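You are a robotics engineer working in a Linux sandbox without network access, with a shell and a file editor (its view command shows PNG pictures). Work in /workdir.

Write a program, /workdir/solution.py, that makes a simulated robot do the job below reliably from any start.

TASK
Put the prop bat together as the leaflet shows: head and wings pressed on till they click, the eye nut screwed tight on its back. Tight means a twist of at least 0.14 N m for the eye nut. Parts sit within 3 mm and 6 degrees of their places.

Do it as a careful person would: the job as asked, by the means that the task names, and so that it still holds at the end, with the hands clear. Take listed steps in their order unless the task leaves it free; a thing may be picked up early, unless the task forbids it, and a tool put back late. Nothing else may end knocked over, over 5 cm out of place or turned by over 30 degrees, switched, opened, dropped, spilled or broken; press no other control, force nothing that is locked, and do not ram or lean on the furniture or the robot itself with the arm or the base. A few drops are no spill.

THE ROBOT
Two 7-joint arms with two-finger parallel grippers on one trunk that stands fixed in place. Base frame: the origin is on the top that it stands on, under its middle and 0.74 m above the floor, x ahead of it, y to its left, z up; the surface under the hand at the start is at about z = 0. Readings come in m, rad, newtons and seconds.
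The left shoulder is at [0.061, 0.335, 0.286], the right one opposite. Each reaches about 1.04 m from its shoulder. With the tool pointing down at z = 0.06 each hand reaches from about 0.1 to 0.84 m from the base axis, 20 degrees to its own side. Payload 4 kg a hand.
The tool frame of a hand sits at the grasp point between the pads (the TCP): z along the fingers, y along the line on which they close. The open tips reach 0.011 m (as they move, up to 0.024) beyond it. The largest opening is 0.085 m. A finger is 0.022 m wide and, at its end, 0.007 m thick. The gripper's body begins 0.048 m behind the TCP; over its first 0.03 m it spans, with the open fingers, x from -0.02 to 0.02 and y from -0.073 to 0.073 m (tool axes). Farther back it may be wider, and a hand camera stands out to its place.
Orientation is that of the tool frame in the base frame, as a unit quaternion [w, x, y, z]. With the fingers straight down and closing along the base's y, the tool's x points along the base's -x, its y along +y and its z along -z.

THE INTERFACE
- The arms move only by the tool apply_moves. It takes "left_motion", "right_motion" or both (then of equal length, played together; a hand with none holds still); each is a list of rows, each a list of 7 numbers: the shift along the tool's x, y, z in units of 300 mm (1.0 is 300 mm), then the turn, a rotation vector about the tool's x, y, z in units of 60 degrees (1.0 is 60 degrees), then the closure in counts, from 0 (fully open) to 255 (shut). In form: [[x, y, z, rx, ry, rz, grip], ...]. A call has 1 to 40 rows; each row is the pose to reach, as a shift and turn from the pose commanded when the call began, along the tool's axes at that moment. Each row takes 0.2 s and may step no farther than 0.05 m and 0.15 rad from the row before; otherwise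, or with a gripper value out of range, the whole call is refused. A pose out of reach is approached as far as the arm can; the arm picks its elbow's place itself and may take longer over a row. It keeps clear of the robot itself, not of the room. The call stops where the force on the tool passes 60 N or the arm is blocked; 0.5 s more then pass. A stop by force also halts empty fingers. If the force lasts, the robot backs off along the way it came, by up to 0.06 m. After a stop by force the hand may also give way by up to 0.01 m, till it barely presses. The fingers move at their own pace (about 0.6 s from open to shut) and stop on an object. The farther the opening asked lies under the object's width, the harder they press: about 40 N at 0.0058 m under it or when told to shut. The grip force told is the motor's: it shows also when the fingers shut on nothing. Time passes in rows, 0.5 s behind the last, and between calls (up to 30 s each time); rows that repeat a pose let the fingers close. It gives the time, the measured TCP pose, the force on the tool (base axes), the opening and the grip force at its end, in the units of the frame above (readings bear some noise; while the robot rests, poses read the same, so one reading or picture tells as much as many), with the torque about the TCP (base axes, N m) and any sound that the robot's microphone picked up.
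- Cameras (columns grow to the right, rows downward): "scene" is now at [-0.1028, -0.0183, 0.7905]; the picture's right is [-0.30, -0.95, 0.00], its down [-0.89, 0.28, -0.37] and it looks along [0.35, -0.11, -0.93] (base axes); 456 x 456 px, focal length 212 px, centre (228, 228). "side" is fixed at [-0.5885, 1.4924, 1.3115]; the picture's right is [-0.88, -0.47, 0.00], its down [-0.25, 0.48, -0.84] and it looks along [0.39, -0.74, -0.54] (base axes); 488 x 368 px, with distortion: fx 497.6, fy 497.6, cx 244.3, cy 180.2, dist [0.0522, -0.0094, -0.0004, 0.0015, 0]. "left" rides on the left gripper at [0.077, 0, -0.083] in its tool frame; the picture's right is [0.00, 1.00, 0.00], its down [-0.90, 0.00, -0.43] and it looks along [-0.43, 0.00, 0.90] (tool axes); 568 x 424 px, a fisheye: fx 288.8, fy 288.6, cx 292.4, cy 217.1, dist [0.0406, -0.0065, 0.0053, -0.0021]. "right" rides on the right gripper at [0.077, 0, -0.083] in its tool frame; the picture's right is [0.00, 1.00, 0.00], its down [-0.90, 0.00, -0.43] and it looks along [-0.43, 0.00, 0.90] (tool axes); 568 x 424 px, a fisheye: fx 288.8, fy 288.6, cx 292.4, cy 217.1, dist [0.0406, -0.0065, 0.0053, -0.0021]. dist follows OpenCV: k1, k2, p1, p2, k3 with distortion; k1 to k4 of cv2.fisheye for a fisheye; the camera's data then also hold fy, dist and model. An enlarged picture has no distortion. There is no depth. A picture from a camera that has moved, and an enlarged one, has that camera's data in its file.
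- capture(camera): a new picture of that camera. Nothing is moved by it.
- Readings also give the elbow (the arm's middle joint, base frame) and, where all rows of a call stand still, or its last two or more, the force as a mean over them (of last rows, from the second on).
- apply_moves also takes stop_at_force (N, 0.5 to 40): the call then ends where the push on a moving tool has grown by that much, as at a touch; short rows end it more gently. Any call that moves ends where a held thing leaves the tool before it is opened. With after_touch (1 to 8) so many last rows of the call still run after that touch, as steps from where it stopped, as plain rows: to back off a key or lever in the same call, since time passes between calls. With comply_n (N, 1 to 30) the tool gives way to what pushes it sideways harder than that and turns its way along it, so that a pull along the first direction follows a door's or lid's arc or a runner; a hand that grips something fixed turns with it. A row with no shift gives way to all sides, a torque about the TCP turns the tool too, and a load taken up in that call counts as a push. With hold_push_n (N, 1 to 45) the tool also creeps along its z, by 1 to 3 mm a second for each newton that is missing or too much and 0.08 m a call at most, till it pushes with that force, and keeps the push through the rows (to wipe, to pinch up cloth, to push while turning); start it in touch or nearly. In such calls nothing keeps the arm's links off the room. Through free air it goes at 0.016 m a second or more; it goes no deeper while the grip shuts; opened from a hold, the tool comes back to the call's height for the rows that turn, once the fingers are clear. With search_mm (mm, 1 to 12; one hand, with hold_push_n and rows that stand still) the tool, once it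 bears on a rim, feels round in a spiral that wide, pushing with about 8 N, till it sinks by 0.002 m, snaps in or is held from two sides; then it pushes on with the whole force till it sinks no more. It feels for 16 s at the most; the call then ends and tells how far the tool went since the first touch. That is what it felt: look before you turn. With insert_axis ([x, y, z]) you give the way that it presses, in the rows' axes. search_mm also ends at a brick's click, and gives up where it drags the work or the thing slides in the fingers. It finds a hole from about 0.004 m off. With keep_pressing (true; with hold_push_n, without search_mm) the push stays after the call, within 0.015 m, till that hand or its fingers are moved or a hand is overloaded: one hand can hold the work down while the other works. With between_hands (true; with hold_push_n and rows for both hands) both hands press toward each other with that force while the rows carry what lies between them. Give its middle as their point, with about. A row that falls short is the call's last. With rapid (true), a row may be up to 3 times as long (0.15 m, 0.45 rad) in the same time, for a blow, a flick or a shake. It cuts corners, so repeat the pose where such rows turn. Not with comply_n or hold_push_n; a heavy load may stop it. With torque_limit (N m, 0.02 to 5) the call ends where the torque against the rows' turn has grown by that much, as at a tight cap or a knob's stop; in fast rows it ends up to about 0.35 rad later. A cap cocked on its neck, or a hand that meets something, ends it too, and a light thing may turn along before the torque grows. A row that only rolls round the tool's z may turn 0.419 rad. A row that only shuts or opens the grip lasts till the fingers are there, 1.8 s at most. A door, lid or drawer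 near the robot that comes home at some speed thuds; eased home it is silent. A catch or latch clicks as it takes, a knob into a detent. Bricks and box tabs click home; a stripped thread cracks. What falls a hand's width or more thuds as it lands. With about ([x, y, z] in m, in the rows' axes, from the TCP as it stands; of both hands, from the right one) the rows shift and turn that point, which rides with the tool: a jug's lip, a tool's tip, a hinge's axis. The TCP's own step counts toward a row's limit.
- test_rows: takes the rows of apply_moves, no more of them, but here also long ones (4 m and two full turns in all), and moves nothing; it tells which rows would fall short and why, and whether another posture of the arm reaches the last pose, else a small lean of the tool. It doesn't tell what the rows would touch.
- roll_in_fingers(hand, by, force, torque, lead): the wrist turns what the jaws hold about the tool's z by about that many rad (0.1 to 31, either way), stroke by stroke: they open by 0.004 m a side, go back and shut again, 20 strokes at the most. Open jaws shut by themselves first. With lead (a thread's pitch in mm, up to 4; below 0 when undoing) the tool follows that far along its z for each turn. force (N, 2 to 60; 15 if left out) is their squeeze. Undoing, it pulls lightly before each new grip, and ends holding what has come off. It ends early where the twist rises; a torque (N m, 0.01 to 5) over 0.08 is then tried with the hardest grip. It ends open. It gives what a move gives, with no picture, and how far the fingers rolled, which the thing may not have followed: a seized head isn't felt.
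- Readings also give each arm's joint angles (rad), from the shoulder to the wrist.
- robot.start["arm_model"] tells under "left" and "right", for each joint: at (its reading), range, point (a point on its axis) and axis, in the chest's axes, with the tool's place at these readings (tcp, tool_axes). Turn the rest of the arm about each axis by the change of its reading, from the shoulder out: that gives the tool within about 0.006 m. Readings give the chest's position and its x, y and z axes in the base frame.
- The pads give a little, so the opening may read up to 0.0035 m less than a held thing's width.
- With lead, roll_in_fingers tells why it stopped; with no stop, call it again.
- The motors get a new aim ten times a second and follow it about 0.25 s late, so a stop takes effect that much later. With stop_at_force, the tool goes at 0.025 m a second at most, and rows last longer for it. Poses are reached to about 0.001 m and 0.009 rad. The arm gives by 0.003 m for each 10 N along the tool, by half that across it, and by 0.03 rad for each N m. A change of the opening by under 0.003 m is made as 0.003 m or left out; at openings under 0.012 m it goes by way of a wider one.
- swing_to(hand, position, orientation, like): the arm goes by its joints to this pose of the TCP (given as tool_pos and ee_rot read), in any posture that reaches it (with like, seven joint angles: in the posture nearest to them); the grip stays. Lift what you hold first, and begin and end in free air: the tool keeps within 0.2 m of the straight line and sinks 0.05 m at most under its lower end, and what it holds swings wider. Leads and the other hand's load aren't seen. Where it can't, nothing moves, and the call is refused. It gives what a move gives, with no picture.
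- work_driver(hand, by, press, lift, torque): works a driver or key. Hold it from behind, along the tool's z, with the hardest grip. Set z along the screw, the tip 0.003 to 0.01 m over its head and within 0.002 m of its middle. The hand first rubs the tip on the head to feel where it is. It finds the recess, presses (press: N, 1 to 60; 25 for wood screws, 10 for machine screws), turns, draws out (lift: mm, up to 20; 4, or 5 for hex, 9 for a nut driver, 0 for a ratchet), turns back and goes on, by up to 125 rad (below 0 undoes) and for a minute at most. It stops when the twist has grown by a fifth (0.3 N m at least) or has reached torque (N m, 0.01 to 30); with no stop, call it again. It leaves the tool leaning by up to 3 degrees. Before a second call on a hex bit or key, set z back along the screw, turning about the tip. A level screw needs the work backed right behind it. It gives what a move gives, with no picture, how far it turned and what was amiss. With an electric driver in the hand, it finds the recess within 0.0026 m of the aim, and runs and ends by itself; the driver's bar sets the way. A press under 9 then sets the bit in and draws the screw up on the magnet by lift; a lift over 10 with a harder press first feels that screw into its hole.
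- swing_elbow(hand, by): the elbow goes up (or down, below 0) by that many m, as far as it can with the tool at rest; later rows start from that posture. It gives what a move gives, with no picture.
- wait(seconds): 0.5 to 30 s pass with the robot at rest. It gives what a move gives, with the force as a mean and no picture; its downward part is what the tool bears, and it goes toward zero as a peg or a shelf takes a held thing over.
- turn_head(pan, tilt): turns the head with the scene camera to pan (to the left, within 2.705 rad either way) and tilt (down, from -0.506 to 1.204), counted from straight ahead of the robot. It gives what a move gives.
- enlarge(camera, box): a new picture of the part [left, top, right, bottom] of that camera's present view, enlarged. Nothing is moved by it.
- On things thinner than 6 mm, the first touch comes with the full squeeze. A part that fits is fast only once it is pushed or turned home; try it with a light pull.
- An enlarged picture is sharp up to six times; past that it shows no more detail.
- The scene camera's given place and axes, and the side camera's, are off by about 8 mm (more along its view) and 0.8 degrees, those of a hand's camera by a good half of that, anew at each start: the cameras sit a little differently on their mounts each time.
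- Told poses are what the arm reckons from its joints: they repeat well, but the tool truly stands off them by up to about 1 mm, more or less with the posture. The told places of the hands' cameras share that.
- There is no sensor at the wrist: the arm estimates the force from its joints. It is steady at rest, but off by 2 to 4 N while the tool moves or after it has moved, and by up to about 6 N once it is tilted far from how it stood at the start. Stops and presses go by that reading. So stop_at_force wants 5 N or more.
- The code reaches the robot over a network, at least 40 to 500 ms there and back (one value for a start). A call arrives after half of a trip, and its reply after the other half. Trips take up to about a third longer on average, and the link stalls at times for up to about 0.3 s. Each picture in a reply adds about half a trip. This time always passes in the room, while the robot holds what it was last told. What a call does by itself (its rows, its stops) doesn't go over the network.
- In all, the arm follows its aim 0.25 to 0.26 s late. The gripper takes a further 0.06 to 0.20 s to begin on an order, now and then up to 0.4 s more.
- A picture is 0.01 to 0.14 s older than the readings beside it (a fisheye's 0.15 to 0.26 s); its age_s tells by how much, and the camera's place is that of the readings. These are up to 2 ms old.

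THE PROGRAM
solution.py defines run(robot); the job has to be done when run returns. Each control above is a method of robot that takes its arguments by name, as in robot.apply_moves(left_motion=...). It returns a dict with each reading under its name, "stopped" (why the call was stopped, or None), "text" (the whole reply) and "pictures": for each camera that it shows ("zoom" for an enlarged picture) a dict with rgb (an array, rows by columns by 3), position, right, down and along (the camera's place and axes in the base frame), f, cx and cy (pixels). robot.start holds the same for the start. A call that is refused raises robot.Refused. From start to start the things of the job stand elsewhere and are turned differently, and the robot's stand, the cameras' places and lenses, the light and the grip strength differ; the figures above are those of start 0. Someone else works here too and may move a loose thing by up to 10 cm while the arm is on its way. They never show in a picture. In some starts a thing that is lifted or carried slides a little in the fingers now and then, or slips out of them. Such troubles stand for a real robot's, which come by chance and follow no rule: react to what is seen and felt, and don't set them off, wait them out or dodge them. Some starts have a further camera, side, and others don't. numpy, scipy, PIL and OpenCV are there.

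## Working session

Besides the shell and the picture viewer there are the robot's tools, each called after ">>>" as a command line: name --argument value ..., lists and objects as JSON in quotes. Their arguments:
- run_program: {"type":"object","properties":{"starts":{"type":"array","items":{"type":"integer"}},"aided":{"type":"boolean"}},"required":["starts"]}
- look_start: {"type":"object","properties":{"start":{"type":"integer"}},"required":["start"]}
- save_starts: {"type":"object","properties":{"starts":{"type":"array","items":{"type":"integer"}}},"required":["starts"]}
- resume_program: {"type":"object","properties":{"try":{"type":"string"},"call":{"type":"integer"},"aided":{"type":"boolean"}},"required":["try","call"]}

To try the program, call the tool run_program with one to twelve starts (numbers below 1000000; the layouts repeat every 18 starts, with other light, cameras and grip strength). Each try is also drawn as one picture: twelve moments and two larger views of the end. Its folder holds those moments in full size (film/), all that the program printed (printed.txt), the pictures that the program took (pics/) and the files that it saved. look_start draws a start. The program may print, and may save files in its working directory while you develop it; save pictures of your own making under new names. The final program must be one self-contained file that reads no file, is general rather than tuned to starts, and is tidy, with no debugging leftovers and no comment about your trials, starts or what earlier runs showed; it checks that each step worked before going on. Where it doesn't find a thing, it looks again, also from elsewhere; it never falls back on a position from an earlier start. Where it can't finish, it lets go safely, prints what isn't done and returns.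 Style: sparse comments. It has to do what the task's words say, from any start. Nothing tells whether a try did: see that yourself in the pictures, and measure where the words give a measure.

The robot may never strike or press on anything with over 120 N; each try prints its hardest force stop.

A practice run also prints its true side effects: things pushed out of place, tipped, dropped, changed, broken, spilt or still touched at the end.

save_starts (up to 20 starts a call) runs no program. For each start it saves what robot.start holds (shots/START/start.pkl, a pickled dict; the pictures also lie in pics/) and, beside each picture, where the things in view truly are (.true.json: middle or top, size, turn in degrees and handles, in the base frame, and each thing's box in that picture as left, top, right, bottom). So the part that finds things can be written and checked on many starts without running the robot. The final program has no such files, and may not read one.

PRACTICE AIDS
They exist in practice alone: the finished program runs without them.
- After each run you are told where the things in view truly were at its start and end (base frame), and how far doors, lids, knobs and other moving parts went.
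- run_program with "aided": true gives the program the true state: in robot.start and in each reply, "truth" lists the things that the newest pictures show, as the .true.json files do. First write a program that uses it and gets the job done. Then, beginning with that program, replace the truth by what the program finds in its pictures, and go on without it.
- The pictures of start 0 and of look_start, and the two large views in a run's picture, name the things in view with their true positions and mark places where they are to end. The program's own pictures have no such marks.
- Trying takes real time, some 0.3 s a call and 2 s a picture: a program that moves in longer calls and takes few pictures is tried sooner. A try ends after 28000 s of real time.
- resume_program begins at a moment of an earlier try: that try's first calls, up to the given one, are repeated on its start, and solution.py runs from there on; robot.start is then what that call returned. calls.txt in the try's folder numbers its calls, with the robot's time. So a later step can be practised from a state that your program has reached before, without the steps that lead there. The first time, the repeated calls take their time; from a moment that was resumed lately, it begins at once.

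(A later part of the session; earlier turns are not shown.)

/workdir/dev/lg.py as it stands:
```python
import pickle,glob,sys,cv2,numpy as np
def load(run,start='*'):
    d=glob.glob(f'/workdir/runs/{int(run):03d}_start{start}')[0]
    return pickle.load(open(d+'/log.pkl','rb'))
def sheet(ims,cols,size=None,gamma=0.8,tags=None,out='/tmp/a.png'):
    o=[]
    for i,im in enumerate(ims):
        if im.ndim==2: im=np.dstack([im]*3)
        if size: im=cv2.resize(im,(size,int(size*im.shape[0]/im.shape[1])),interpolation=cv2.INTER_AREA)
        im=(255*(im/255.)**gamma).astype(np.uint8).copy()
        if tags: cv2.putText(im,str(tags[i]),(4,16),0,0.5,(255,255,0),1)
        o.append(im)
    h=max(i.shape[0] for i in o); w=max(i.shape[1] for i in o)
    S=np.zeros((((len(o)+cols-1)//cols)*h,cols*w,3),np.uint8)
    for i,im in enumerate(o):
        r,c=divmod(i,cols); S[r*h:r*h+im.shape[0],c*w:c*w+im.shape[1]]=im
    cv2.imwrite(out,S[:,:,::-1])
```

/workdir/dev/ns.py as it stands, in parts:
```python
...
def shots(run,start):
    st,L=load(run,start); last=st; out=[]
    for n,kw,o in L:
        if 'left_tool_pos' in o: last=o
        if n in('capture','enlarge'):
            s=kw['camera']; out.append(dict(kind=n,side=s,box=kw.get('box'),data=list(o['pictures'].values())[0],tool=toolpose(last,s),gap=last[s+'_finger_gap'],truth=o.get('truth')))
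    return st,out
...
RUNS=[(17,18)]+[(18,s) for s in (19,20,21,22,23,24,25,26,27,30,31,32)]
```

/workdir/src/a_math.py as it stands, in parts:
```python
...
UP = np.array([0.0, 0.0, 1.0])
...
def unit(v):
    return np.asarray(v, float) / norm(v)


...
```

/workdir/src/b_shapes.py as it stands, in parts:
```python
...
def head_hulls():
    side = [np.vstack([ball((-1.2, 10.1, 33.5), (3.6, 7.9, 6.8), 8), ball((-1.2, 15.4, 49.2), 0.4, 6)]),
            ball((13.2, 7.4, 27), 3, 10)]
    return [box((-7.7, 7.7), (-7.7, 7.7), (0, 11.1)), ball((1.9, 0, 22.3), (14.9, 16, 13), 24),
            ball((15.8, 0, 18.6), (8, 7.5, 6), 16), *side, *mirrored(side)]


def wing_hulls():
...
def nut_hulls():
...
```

```bash
cd /workdir && wc dev/e*.py dev/base.py && cat dev/base.py | head -80 && grep -l "56" dev/e*.py && cat dev/e5.py
```

```text
   16    53   977 dev/e1.py
   32    94  1491 dev/e2.py
   19    61  1452 dev/e3.py
   22    98  1475 dev/e4.py
   27    92  2056 dev/e5.py
   27   102  2040 dev/e6.py
   16    56  1034 dev/e7.py
   18    45   898 dev/e8.py
   72   189  3525 dev/base.py
  249   790 14948 total
import numpy as np, cv2, pickle, time
from scipy.spatial.transform import Rotation as Rot

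def q2R(q):
    return Rot.from_quat([q[1],q[2],q[3],q[0]]).as_matrix()
def R2q(R):
    x,y,z,w=Rot.from_matrix(R).as_quat(); return [float(w),float(x),float(y),float(z)]
def rz(a): return Rot.from_rotvec([0,0,a]).as_matrix()
def ry(a): return Rot.from_rotvec([0,a,0]).as_matrix()
def rx(a): return Rot.from_rotvec([a,0,0]).as_matrix()
DOWN=np.diag([-1.,1,-1])
CAMP=np.array([0.077,0,-0.083])
CAMR=np.array([[0,1,0],[-0.902,0,-0.4314],[-0.4314,0,0.902]]).T
class Arm:
    def __init__(s,robot,name):
        s.r=robot; s.n=name; s.last=robot.start
        s.p=np.array(robot.start[name+'_tool_pos']); s.R=q2R(robot.start[name+'_ee_rot']); s.g=0
    def rows(s,p,R,g=None,step=0.045,turn=0.14,hold=0):
        d=s.R.T@(np.array(p)-s.p); rv=Rot.from_matrix(s.R.T@R).as_rotvec()
        n=int(max(1,np.ceil(np.linalg.norm(d)/step),np.ceil(np.linalg.norm(rv)/turn)))
        g=s.g if g is None else g
        rows=[[*map(float,d*k/n/0.3),*map(float,rv*k/n/(np.pi/3)),g] for k in range(1,n+1)]
        return rows+[rows[-1]]*hold
    def go(s,p,R=None,g=None,step=0.045,turn=0.14,hold=0,**kw):
        R=s.R if R is None else R
        rows=s.rows(p,R,g,step,turn,hold)
        o=s.r.apply_moves(**{s.n+'_motion':rows},**kw)
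        s.last=o
        if g is not None: s.g=g
        if o['stopped']:
            print('STOP',o['stopped']); s.sync(o)
        else:
            s.p=np.array(p,float); s.R=R
            e=np.linalg.norm(np.array(o[s.n+'_tool_pos'])-s.p)
            if 'short' in o['text']: print('short',round(e,4),s.p.round(3),tail(o)); s.sync(o)
        return o
    def sync(s,o):
        s.p=np.array(o[s.n+'_tool_pos']); s.R=q2R(o[s.n+'_ee_rot'])
    def swing(s,p,R,**kw):
        o=s.r.swing_to(hand=s.n,position=[float(v) for v in p],orientation=R2q(R),**kw)
        s.p=np.array(p,float); s.R=R; s.last=o
        return o
def look_pose(target,dist,az,el):
    # camera looks at target along heading az, el below the horizon
    along=np.array([np.cos(az)*np.cos(el),np.sin(az)*np.cos(el),-np.sin(el)])
    right=np.array([-np.sin(az),np.cos(az),0]); down=np.cross(along,right)
    C=np.array([right,down,along]).T
    u,_,v=np.linalg.svd(CAMR); R=C@(u@v).T
    return np.array(target)-dist*along-R@CAMP,R
def project(c,P):
    P=np.atleast_2d(P)-np.array(c['position'])
    x=P@np.array(c['right']); y=P@np.array(c['down']); z=P@np.array(c['along'])
    if c.get('model')=='fisheye':
        r=np.hypot(x,y)+1e-12; t=np.arctan2(r,z); k=c['dist']
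        td=t*(1+k[0]*t**2+k[1]*t**4+k[2]*t**6+k[3]*t**8)
        return np.c_[c['cx']+c['f']*td*x/r,c['cy']+c['fy']*td*y/r]
    return np.c_[c['cx']+c['f']*x/z,c['cy']+c.get('fy',c['f'])*y/z]
def hand_cam(A,o=None):
    c=dict(A.r.start['pictures'][A.n]) if 'pictures' in A.r.start and A.n in A.r.start['pictures'] else dict(f=288.8,cx=292.4,cy=217.1,fy=288.6,dist=[0.0406,-0.0065,0.0053,-0.0021],model='fisheye')
    C=A.R@CAMR
    c.update(position=A.p+A.R@CAMP,right=C[:,0],down=C[:,1],along=C[:,2])
    return c
SHOTS=[]
def zoom(A,P,half,tag=''):
    c=hand_cam(A); u,v=project(c,P)[0]
    h=half/np.linalg.norm(np.array(P)-c['position'])*c['f']
    o=A.r.enlarge(camera=A.n,box=[int(max(0,u-h)),int(max(0,v-h)),int(min(568,u+h)),int(min(424,v+h))])
    z=dict(o['pictures']['zoom']); z['tag']=tag; z['tool']=(A.p.copy(),A.R.copy()); z['truth']=o.get('truth'); z['arm']=A.n
    SHOTS.append(z)
    return z
def dump():
    pickle.dump(SHOTS,open('shots.pkl','wb'))
dev/e6.py
def run(robot):
    global START; START=robot.start
    A=Arm(robot,'right'); L=Arm(robot,'left')
    o=L.go([0.35,0.5,0.4],DOWN)
    A.go([0.33,-0.2,0.3]); z=snap(A,np.array([0.35,-0.1,0]),0.1); R,t=true(z,'bat head')
    HN=[0.967,0,-0.255]; HU=[0.255,0,0.967]; HC=[5.5,0,21.3]
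    p,G=grasp(R,t,HC,HN,HU,36,0.037,0.006,flip=-1)
    swing(A,p+[0,0,0.2],G); A.go(p-0.05*G[:,2],g=cnt(0.052),hold=2); R,t=true(snap(A,t,0.06,'pre'),'bat head')
    p,G=grasp(R,t,HC,HN,HU,36,0.037,0.006,flip=-1)
    rep(A,A.go(p,G,step=0.02,hold=1),'down'); rep(A,A.go(A.p,g=255),'shut'); true(snap(A,tag='shut'),'bat head')
    A.go(A.p+[0,0,0.05]); true(snap(A,tag='up'),'bat head')
    R2=eul(0,0,25); t2=np.array([0.32,-0.1,0]); p,G=grasp(R2,t2,HC,HN,HU,36,0.037,0.006,flip=-1)
    A.go(p+[0,0,0.05],G); A.go(p+[0,0,0.005],hold=1); true(snap(A,tag='upright'),'bat head')
    rep(A,A.go(p-[0,0,0.005],step=0.002,stop_at_force=5),'place'); print(p)
    A.go(A.p,g=cnt(0.052)); A.go(A.p-0.05*G[:,2],hold=2); R,t=true(snap(A,t2,0.06,'placed'),'bat head')
    R=eul(0,0,np.degrees(np.arctan2(R[1,0],R[0,0])))
    p,G=grasp(R,t,HC,HN,HU,0,0.037,0.006,flip=-1)
    A.go(A.p+[0,0,0.03]); A.go(p-0.06*G[:,2],G); rep(A,A.go(p,step=0.02,hold=1),'down');  rep(A,A.go(A.p,g=255),'shut'); true(snap(A,tag='shut'),'bat head')
    A.go(A.p+[0,0,0.14]); z=snap(A,np.array([0.272,0.119,0.04]),0.1); Rb,tb=true(z,'bat body')
    ts=tb+Rb@[0.049,0,0.052]; p,G=grasp(Rb,ts,HC,HN,HU,0,0.037,0.006,flip=-1)
    A.go(p+[0,0,0.08],G); rep(A,A.go(p+[0,0,0.014],hold=3),'hover'); z=snap(A,None,0.07,'hover'); true(z,'bat head'); true(z,'bat body'); print(p,ts+Rb@MID['bat head']*1e-3)
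    for k in range(14):
        o=A.go(p+[0,0,0.010-0.002*k],hold=1); rep(A,o,f'cmd {10-2*k}')
        if o['right_force'][2]>35 or 'snap' in o['text']: break
    z=snap(A,None,0.07,'pressed'); true(z,'bat head'); true(z,'bat body')
    rep(A,A.go(p,hold=1),'relax'); rep(A,A.go(A.p,g=cnt(0.045)),'open'); A.go(A.p-0.06*G[:,2],hold=1); z=snap(A,ts,0.07,'after'); true(z,'bat head'); true(z,'bat body')
    dump()
```

```bash
cd /workdir && grep -n "def grasp" -A14 solution.py dev/*.py | head -30; cat dev/e7.py dev/e8.py; sed -n 1,27p dev/e5.py | grep -v "^$" | cut -c1-260 | head -30
```

```text
dev/kin.py:44:def grasp(R,t,c,n,u,th,gap,depth,side=0,flip=1):
dev/kin.py-45-    n=np.array(n,float);u=np.array(u,float); th=np.radians(th)
dev/kin.py-46-    z=-(np.cos(th)*u+np.sin(th)*np.array([0,1,0])); G=toolR(n*flip,z)
dev/kin.py-47-    g=np.array(c)*1e-3-(tip(gap)-depth)*z+side*np.cross(n,z)
dev/kin.py-48-    return t+R@g,R@G
dev/kin.py-49-def carry(A,p,R,h=0.12):
dev/kin.py-50-    A.go(np.r_[A.p[:2],max(h,A.p[2])]); A.go(np.r_[p[:2],h],R)
def run(robot):
    A=Arm(robot,'right'); A.g=255
    def roll(a,g=255,dz=0,step=0.4,hold=0,**kw):
        n=max(1,int(np.ceil(abs(a)/step))); rows=[[0,0,dz*k/n/0.3,0,0,a*k/n/(np.pi/3),g] for k in range(1,n+1)]
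        o=robot.apply_moves(right_motion=rows+rows[-1:]*hold,**kw); A.sync(o); return o
    def see(tag=''):
        z=snap(A,None,0.07,tag); t={t['name']:t for t in z['truth']}; print('     ',t['eye nut']['centre'][2],t['bat body']['yaw'],t['bat body']['tilt'],'rel',(t['eye nut']['yaw']-t['bat body']['yaw']+180)%360-180, 'tool',round(np.degrees(np.arctan2(-A.R[1,0],-A.R[0,0])),1))
    def grip(g): A.g=g; return robot.apply_moves(right_motion=[[0,0,0,0,0,0,g]])
    A.g=cnt(0.04); roll(-2*np.pi+0.01,cnt(0.04)); rep(A,grip(255),'regrip')
    for push in range(5):
        rep(A,roll(0,dz=0.003,step=0.1,hold=3),f'push'); 
        for k in range(3):
            rep(A,roll(0.2,step=0.05,hold=3),f'fwd {k}'); see()
    rep(A,roll(0,dz=-0.015,step=0.1,hold=3),f'ease');
    rep(A,grip(cnt(0.04)),'open'); see()
    dump()
def run(robot):
    global START; START=robot.start
    A=Arm(robot,'right'); L=Arm(robot,'left')
    L.go([0.35,0.3,0.3],DOWN)
    A.go([0.35,-0.15,0.3],g=cnt(0.03))
    def shot(cam,P,half,tag,arm=None):
        if arm: return zoom(arm,np.array(P),half,tag)
    # right hand as a subject for the left camera
    for k,yaw in enumerate((0,np.pi/2)):
        A.go([0.35,-0.15,0.22],rz(yaw)@DOWN)
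        p,R=look_pose([0.35,-0.15,0.30],0.40,-np.pi/2,0.1); swing(L,p,R)
        zoom(L,np.array([0.35,-0.15,0.30]),0.13,f'hand {k}'); print(A.last['right_tool_pos'],A.last['right_ee_rot'])
    L.go([0.35,0.3,0.35])
    A.go([0.4,-0.5,0.35])
    p,R=look_pose([0.0,0,0.2],0.5,-np.pi*0.72,0.25); swing(L,p,R); zoom(L,np.array([0,0,0.2]),0.28,'mast')
    swing(L,[0.3,0.5,0.4],DOWN)
    p,R=look_pose([0.05,-0.0,0.0],0.42,np.pi*0.6,1.2); swing(A,p,R); zoom(A,np.array([0,-0.0,0.]),0.2,'mast')
    dump()
def run(robot):
    global START; START=robot.start
    A=Arm(robot,'right'); L=Arm(robot,'left')
    o=L.go([0.35,0.5,0.4],DOWN)
    A.go([0.33,-0.2,0.3]); z=snap(A,np.array([0.35,-0.1,0]),0.1); R,t=true(z,'bat head')
    HN=[0.967,0,-0.255]; HU=[0.255,0,0.967]; HC=[5.5,0,21.3]
    p,G=grasp(R,t,HC,HN,HU,36,0.037,0.006,flip=-1)
    swing(A,p+[0,0,0.2],G); A.go(p-0.05*G[:,2],g=cnt(0.052),hold=2); R,t=true(snap(A,t,0.06,'pre'),'bat head')
    p,G=grasp(R,t,HC,HN,HU,36,0.037,0.006,flip=-1)
    rep(A,A.go(p,G,step=0.02,hold=1),'down'); rep(A,A.go(A.p,g=255),'shut'); true(snap(A,tag='shut'),'bat head')
    A.go(A.p+[0,0,0.05]); true(snap(A,tag='up'),'bat head')
    R2=eul(0,0,25); t2=np.array([0.32,-0.1,0]); p,G=grasp(R2,t2,HC,HN,HU,36,0.037,0.006,flip=-1)
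    A.go(p+[0,0,0.05],G); A.go(p+[0,0,0.005],hold=1); true(snap(A,tag='upright'),'bat head')
    rep(A,A.go(p-[0,0,0.005],step=0.002,stop_at_force=5),'place'); print(p)
    A.go(A.p,g=cnt(0.052)); A.go(A.p-0.05*G[:,2],hold=2); R,t=true(snap(A,t2,0.06,'placed'),'bat head')
    R=eul(0,0,np.degrees(np.arctan2(R[1,0],R[0,0])))
    p,G=grasp(R,t,HC,HN,HU,0,0.037,0.006,flip=-1)
    A.go(A.p+[0,0,0.03]); A.go(p-0.06*G[:,2],G); rep(A,A.go(p,step=0.02,hold=1),'down');  rep(A,A.go(A.p,g=255),'shut'); true(snap(A,tag='shut'),'bat head')
    A.go(A.p+[0,0,0.14]); z=snap(A,np.array([0.272,0.119,0.04]),0.1); Rb,tb=true(z,'bat body')
    ts=tb+Rb@[0.049,0,0.052]; p,G=grasp(Rb,ts,HC,HN,HU,0,0.037,0.006,flip=-1)
    A.go(p+[0,0,0.08],G); rep(A,A.go(p+[0,0,0.014],hold=3),'hover'); z=snap(A,None,0.07,'hover'); true(z,'bat head'); true(z,'bat body'); print(p,ts+Rb@MID['bat head']*1e-3)
    for k in range(14):
        o=A.go(p+[0,0,0.010-0.002*k],hold=1); rep(A,o,f'cmd {10-2*k}')
        if o['right_force'][2]>35 or 'snap' in o['text']: break
    z=snap(A,None,0.07,'pressed'); true(z,'bat head'); true(z,'bat body')
    rep(A,A.go(p,hold=1),'relax'); rep(A,A.go(A.p,g=cnt(0.045)),'open'); A.go(A.p-0.06*G[:,2],hold=1); z=snap(A,ts,0.07,'after'); true(z,'bat head'); true(z,'bat body')
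    dump()
```

```bash
cd /workdir && cut -c1-250 dev/e6.py | head -5; echo ....; grep -n "56\|3\.2\|0032" dev/e[3-8].py | cut -c1-300; cat runs/012_start1/calls.txt | head -5; ls runs/012_start1 runs/013_start1; sed -n 1,14p runs/013_start1/printed.txt | cut -c1-200
```

```text
def run(robot):
    global START; START=robot.start
    A=Arm(robot,'right'); L=Arm(robot,'left')
    o=L.go([0.35,0.5,0.4],DOWN)
    A.go([0.33,-0.2,0.3]); z=snap(A,np.array([0.42,-0.12,0]),0.1); R,t=true(z,'eye nut')
....
dev/e6.py:9:        p,G=grasp(R,t,C,N,U,56,0.029,0.0032,side=0.008,flip=flip); print(low(p,G,0.029),G)
dev/e6.py:11:    p,G=grasp(R,t,C,N,U,56,0.029,0.0032,side=0.008,flip=flip)
dev/e6.py:14:    R2=eul(0,0,-150); t2=np.array([0.27,-0.03,0]); p,G=grasp(R2,t2,C,N,U,56,0.029,0.0032,side=0.008,flip=flip)
1 4.3 s apply_moves
2 5.9 s apply_moves
3 6.1 s enlarge
4 19.7 s swing_to
5 24.1 s apply_moves
runs/012_start1:
calls.txt
film
film.png
pics
printed.txt
shots.pkl
solution.py

runs/013_start1:
calls.txt
film
film.png
pics
printed.txt
shots.pkl
solution.py
regrip 200.7 [271.3 108.9 112. ] F [-1.4, 2.5, -0.4] T [-0.09, -0.03, 0.05] gap 0.0059 28.3 q7 1.604 
fwd 0 202.6 [271.4 108.4 112.1] F [-2.3, 3.7, 0.1] T [-0.13, -0.15, -0.03] gap 0.0059 28.1 q7 1.326 
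      [([0.27, 0.108, 0.096], 11.0, 0), ([0.281, 0.11, 0.042], 7.0, 0)] rel 4.0 tool 10.6
fwd 1 204.8 [271.6 108.4 111.9] F [0.2, 0.6, -0.6] T [-0.08, 0.24, 0.02] gap 0.0059 28.9 q7 1.045 
      [([0.27, 0.108, 0.096], -7.0, 0), ([0.281, 0.109, 0.042], 7.0, 0)] rel -14.0 tool -6.7
fwd 2 207.1 [271.4 108.5 111.8] F [0.6, 0.5, -1.7] T [-0.07, 0.11, 0.03] gap 0.0059 28.0 q7 0.763 
      [([0.27, 0.108, 0.096], -24.0, 0), ([0.281, 0.109, 0.042], 7.0, 0)] rel -31.0 tool -24.0
fwd 3 209.3 [271.3 108.3 111.7] F [-0.4, 1.6, 0.2] T [-0.19, -0.03, 0.01] gap 0.0059 28.2 q7 0.496 
      [([0.27, 0.108, 0.096], -41.0, 0), ([0.281, 0.109, 0.042], 7.0, 0)] rel -48.0 tool -41.1
fwd 4 211.6 [271.2 108.1 111.7] F [-2.6, 0.1, -0.6] T [0.12, -0.16, -0.09] gap 0.0059 28.0 q7 0.223 
      [([0.271, 0.108, 0.096], -58.0, 0), ([0.281, 0.109, 0.042], 7.0, 0)] rel -65.0 tool -58.3
fwd 5 213.8 [272.1 108.4 111.5] F [1.5, 2.8, -2.0] T [-0.2, -0.11, 0.07] gap 0.0059 28.1 q7 -0.044 
      [([0.272, 0.109, 0.096], -75.0, 0), ([0.282, 0.11, 0.042], 5.0, 0)] rel -80.0 tool -75.2
fwd 6 216.1 [271.9 108.4 111.4] F [-0.3, 1.2, -0.5] T [0.11, -0.04, 0.02] gap 0.0059 27.9 q7 -0.305 
```

```bash
cd /workdir && sed -n 6,27p dev/e6.py | cut -c1-330; for r in 009 010 011; do grep -c . runs/${r}_start1/printed.txt; done; sed -n 1,24p runs/010_start1/printed.txt | cut -c1-170; grep -n "def low" -A8 dev/kin.py | cut -c1-250
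```

```text
    N=[1,0,0]; U=[0,0,1]; C=[0,0,21.5]
    def low(p,G,g): return min((p+G@[x,y,tip(g)])[2] for x in(-.011,.011) for y in (-g/2,g/2))
    for flip in (1,):
        p,G=grasp(R,t,C,N,U,56,0.029,0.0032,side=0.008,flip=flip); print(low(p,G,0.029),G)
    swing(A,p+[0,0,0.2],G); A.go(p+[0,0,0.04],g=cnt(0.040),hold=2); R,t=true(snap(A,t,0.06,'pre'),'eye nut')
    p,G=grasp(R,t,C,N,U,56,0.029,0.0032,side=0.008,flip=flip)
    rep(A,A.go(p+[0,0,0.002],G,step=0.02,hold=1),'down'); rep(A,A.go(p,hold=1),'down'); print(p); rep(A,A.go(A.p,g=255),'shut'); true(snap(A,tag='shut'),'eye nut')
    A.go(A.p+[0,0,0.05]); true(snap(A,tag='up'),'eye nut')
    R2=eul(0,0,-150); t2=np.array([0.27,-0.03,0]); p,G=grasp(R2,t2,C,N,U,56,0.029,0.0032,side=0.008,flip=flip)
    A.go(A.p+[0,0,0.05]); A.go(p+[0,0,0.08],G); A.go(p+[0,0,0.005],hold=1); true(snap(A,tag='upright'),'eye nut')
    rep(A,A.go(p-[0,0,0.005],step=0.002,stop_at_force=5),'place'); print(p)
    A.go(A.p,g=cnt(0.045)); A.go(A.p+[0,0,0.05],hold=2); R,t=true(snap(A,t2,0.06,'placed'),'eye nut')
    R=eul(0,0,-150); G=toolR([0,-1,0],[0,0,-1]); g=np.array([0,0,0.011+tip(0.006)]); p=t+R@g
    A.go(A.p+[0,0,0.03]); A.go(p+[0,0,0.06],R@G,g=cnt(0.025)); rep(A,A.go(p,step=0.02,hold=1),'down');  rep(A,A.go(A.p,g=255),'shut'); true(snap(A,tag='shut'),'eye nut')
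    A.go(A.p+[0,0,0.12]); z=snap(A,np.array([0.272,0.119,0.04]),0.1); Rb,tb=true(z,'bat body'); true(z,'eye nut')
    ts=tb+Rb@[-0.012,0,0.077]; p=ts+g
    A.go(p+[0,0,0.05]); rep(A,A.go(p+[0,0,0.010],hold=3),'hover'); z=snap(A,None,0.07,'hover'); true(z,'eye nut'); true(z,'bat body'); print(p,ts)
    for k in range(8):
        o=A.go(p+[0,0,0.007-0.0015*k],hold=1); rep(A,o,f'cmd {7-1.5*k}')
        if o['right_force'][2]>5: break
    z=snap(A,None,0.07,'on'); true(z,'eye nut'); true(z,'bat body')
    dump()
34
43
46
back 68.5 [270.9 108.6 116.5] F [-0.1, -0.9, 4.6] T [-0.1, 0.17, -0.29] gap 0.0059 28.4 q7 1.117 
   truth eye nut [0.271, 0.108, 0.101] 135.0 0
   truth bat body [0.281, 0.111, 0.042] 12.0 0
fwd 0 74.3 [271.3 108.3 115.8] F [-2.2, -0.6, 7.7] T [-0.09, -0.1, -0.04] gap 0.0059 27.9 q7 -1.492 
   truth eye nut [0.271, 0.108, 0.101] -43.0 0
   truth bat body [0.281, 0.111, 0.042] 12.0 0
regrip 80.8 [271.1 108.7 115.1] F [-1.4, -0.4, 2.3] T [0.03, -0.17, 0.12] gap 0.0059 28.0 q7 0.532 
fwd 1 86.3 [270.7 109.  114.6] F [-2.9, -0.9, 8.3] T [-0.34, 0.07, -0.13] gap 0.0059 28.1 q7 -2.049 
   truth eye nut [0.271, 0.109, 0.1] 137.0 0
   truth bat body [0.281, 0.111, 0.042] 12.0 0
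regrip 92.6 [272.2 108.  109.5] F [-0.3, 1.3, -0.3] T [-0.05, -0.18, 0.09] gap 0.0166 29.3 q7 0.461 
fwd 2 98.1 [270.1 109.9 109. ] F [-4.5, 0.4, 6.7] T [-0.15, -0.26, 0.0] gap 0.0166 28.8 q7 -2.159 
   truth eye nut [0.271, 0.109, 0.1] -42.0 0
   truth bat body [0.281, 0.111, 0.042] 12.0 0
regrip 104.9 [272.1 108.1 104.9] F [-1.8, -0.1, 2.4] T [-0.05, -0.03, 0.1] gap 0.0166 29.2 q7 0.365 
fwd 3 110.4 [270.2 109.8 104.2] F [-4.0, -0.8, 7.3] T [0.2, 0.03, 0.07] gap 0.0166 28.8 q7 -2.334 
   truth eye nut [0.271, 0.109, 0.099] 139.0 0
   truth bat body [0.281, 0.111, 0.042] 12.0 0
regrip 117.2 [272.2 107.9 100.3] F [-0.1, 1.7, -1.4] T [-0.09, -0.23, -0.08] gap 0.0166 29.1 q7 0.391 
fwd 4 127.3 [271.3 108.9 100.6] F [-0.2, 0.5, 7.6] T [-0.12, 0.27, -0.07] gap 0.0155 28.8 q7 -2.264 
   truth eye nut [0.271, 0.109, 0.099] -20.0 0
   truth bat body [0.281, 0.111, 0.042] 12.0 0
regrip 134.2 [271.8 108.  100.5] F [0.5, -1.5, 7.4] T [-0.05, -0.01, -0.03] gap 0.0155 28.1 q7 0.374 
fwd 5 140.8 [269.8 110.1 100.7] F [-3.3, 0.2, 8.7] T [-0.11, 0.03, 0.0] gap 0.0155 28.9 q7 -2.293 
```

```bash
cd /workdir && sed -n 1,20p runs/009_start1/printed.txt | cut -c1-170; python - <<'EOF'
import pickle,sys
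sys.path.insert(0,'dev')
from lg import *
S=pickle.load(open('runs/009_start1/shots.pkl','rb'))+pickle.load(open('runs/008_start1/shots.pkl','rb'))
S=[z for z in S if z['tag'] in('pre','shut','up','upright','placed','hover')]
sheet([z['rgb'] for z in S],5,300,tags=[z['tag'] for z in S])
EOF
```

```text
   truth eye nut [0.425, -0.127, 0.006] -87.0 102
0.0009329652338166544 [[ 0.69370637  0.05233596  0.71835397]
 [ 0.03635561 -0.99862953  0.03764734]
 [ 0.7193398   0.         -0.69465837]]
swing [ 0.97  0.14  0.    2.42  1.54  0.61 -2.27] 0.0
   truth eye nut [0.425, -0.127, 0.006] -87.0 102
down 25.7 [ 412.8 -127.3   27.1] F [-0.6, -1.4, -2.9] T [0.06, -0.38, 0.14] gap 0.0403 0.1 q7 -2.653 
down 26.8 [ 412.7 -127.9   25.2] F [-1.2, -2.1, -2.1] T [0.1, -0.39, 0.17] gap 0.0403 0.0 q7 -2.669 
[ 0.41265552 -0.12764695  0.02525535]
shut 27.9 [ 412.5 -127.6   25.2] F [-1.5, -1.8, -2.0] T [0.02, -0.4, 0.09] gap 0.0289 28.6 q7 -2.676 
   truth eye nut [0.426, -0.127, 0.006] -87.0 102
   truth eye nut [0.427, -0.126, 0.056] -87.0 102
   truth eye nut [0.27, -0.031, 0.022] -148.0 0
STOP stopped in row 5 (right hand): the force on the tool changed by as much as was asked; the commanded pose now lies on the row's line, as far along as the tool got
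place 37.8 [280.8 -48.   27.7] F [-2.6, 0.3, -0.7] T [-0.01, -0.15, -0.11] gap 0.0289 29.0 q7 -2.311 stopped in row 5 (right hand): the force on the tool changed by as mu
[ 0.28070233 -0.04853698  0.02628788]
   truth eye nut [0.27, -0.03, 0.018] -148.0 0
down 47.0 [270.  -30.7  34.1] F [0.2, 1.4, -0.1] T [-0.2, 0.05, 0.12] gap 0.0255 0.0 q7 -2.779 
shut 48.4 [269.9 -30.7  34.3] F [0.1, 1.5, 0.2] T [-0.19, 0.04, 0.12] gap 0.0059 28.3 q7 -2.779 
   truth eye nut [0.27, -0.031, 0.019] -150.0 0
```

View /tmp/a.png

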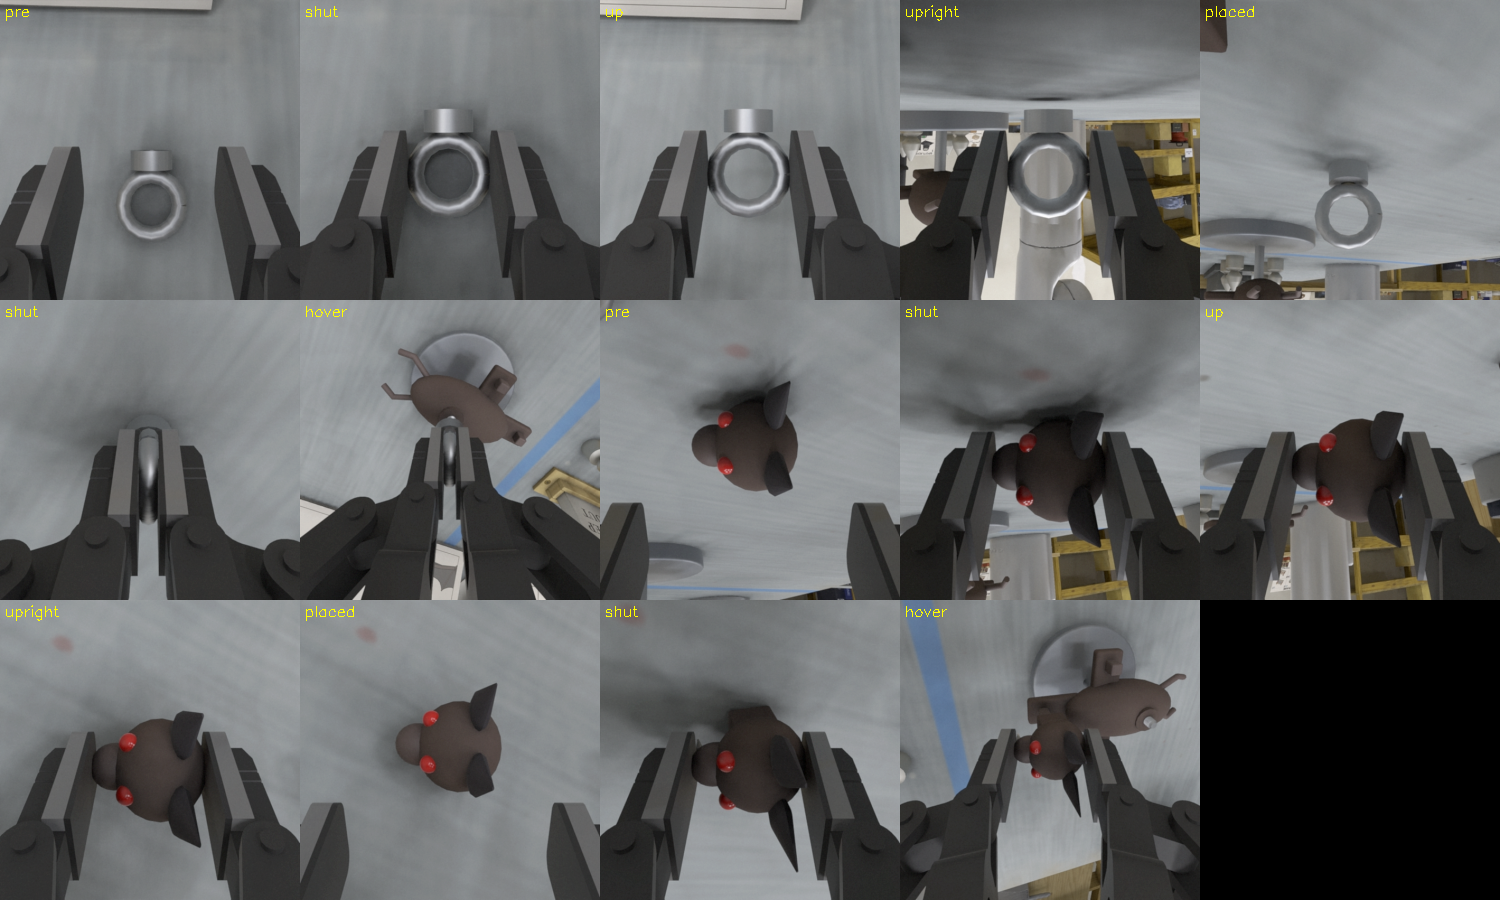

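```bash
cd /workdir && cat > dev/t8.py <<'EOF'
from ns import *
from scipy.spatial import Delaunay
for name,H in (('head',head_hulls()),('nut',nut_hulls()),('wing',wing_hulls())):
    P=np.vstack(H); r=np.random.default_rng(0).uniform(P.min(0),P.max(0),(60000,3)); ins=np.zeros(len(r),bool)
    for h in H: ins|=Delaunay(h).find_simplex(r)>=0
    c=r[ins].mean(0); print(name,'com',c)
    from scipy.optimize import minimize
    res={}
    for d in Rotation.random(500,random_state=1).apply(UP):
        for k in range(1500):
            i=((P-c)@d).argmin(); g=(P[i]-c); g=g-(g@d)*d; d=unit(d+ (0.01 if k<1200 else 0.002)*g/(norm(g)+1e-9))
        for key in res:
            if np.dot(key,d)>np.cos(0.15): res[key]+=1; break
        else: res[tuple(d)]=1
    for k,v in sorted(res.items(),key=lambda t:-t[1])[:9]: print('  ',np.array(k),v/5,'% z',-(P@k).min().round(1),'com h',-((P-c)@k).min().round(1))
for run,s in RUNS[:4]:
    st,L=load(run,s); m=st['arm_model']['right']; print(np.array(m['point'][:2]).ravel()*1000,np.array(st['chest position'])*1000 if 'chest position' in st else [k for k in st])
EOF
python dev/t8.py
```

```text
head com [ 2.22 -0.05 20.78]
   [-0.39 -0.87  0.29] 14.2 % z 9.8 com h 15.0
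   [-0.76  0.   -0.65] 12.6 % z 31.2 com h 16.1
   [-0.39  0.87  0.29] 12.2 % z 9.8 com h 14.9
   [-0.   -0.93  0.38] 8.0 % z 7.2 com h 15.1
   [-0.13  0.93  0.34] 5.2 % z 8.2 com h 14.9
   [ 0.93  0.11 -0.35] 5.0 % z 20.7 com h 15.4
   [-0.72 -0.    0.69] 4.6 % z 5.6 com h 18.3
   [ 0.63 -0.76  0.15] 3.8 % z 10.7 com h 15.3
   [-0.  0.  1.] 3.2 % z 0.0 com h 20.8
nut com [ 0.1  -0.05 13.13]
   [ 0.   -0.98 -0.22] 47.6 % z 10.0 com h 7.2
   [-0.08  0.98 -0.21] 44.8 % z 9.9 com h 7.1
   [-0.  0.  1.] 7.6 % z 0.0 com h 13.1
wing com [ 1.35 46.73  2.77]
   [-0.   -0.09 -1.  ] 50.4 % z 16.0 com h 8.8
   [ 0.02 -0.01  1.  ] 45.8 % z 1.7 com h 4.1
   [-0.91  0.41 -0.  ] 3.0 % z 10.2 com h 28.1
   [0.52 0.85 0.  ] 0.6 % z 10.6 com h 51.2
   [-0.  1. -0.] 0.2 % z 7.7 com h 54.4
[  60.  -330.  -128.3   64.7 -327.4    0. ] [ -0.   -0.  285.8]
[  60.  -330.  -128.3   65.  -328.1    0. ] [  0.    0.  285.8]
[  60.  -330.  -128.3   60.4 -335.4    0. ] [ -0.   -0.2 285.8]
[  60.  -330.  -128.3   56.2 -333.8    0. ] [  0.1  -0.1 285.9]
```

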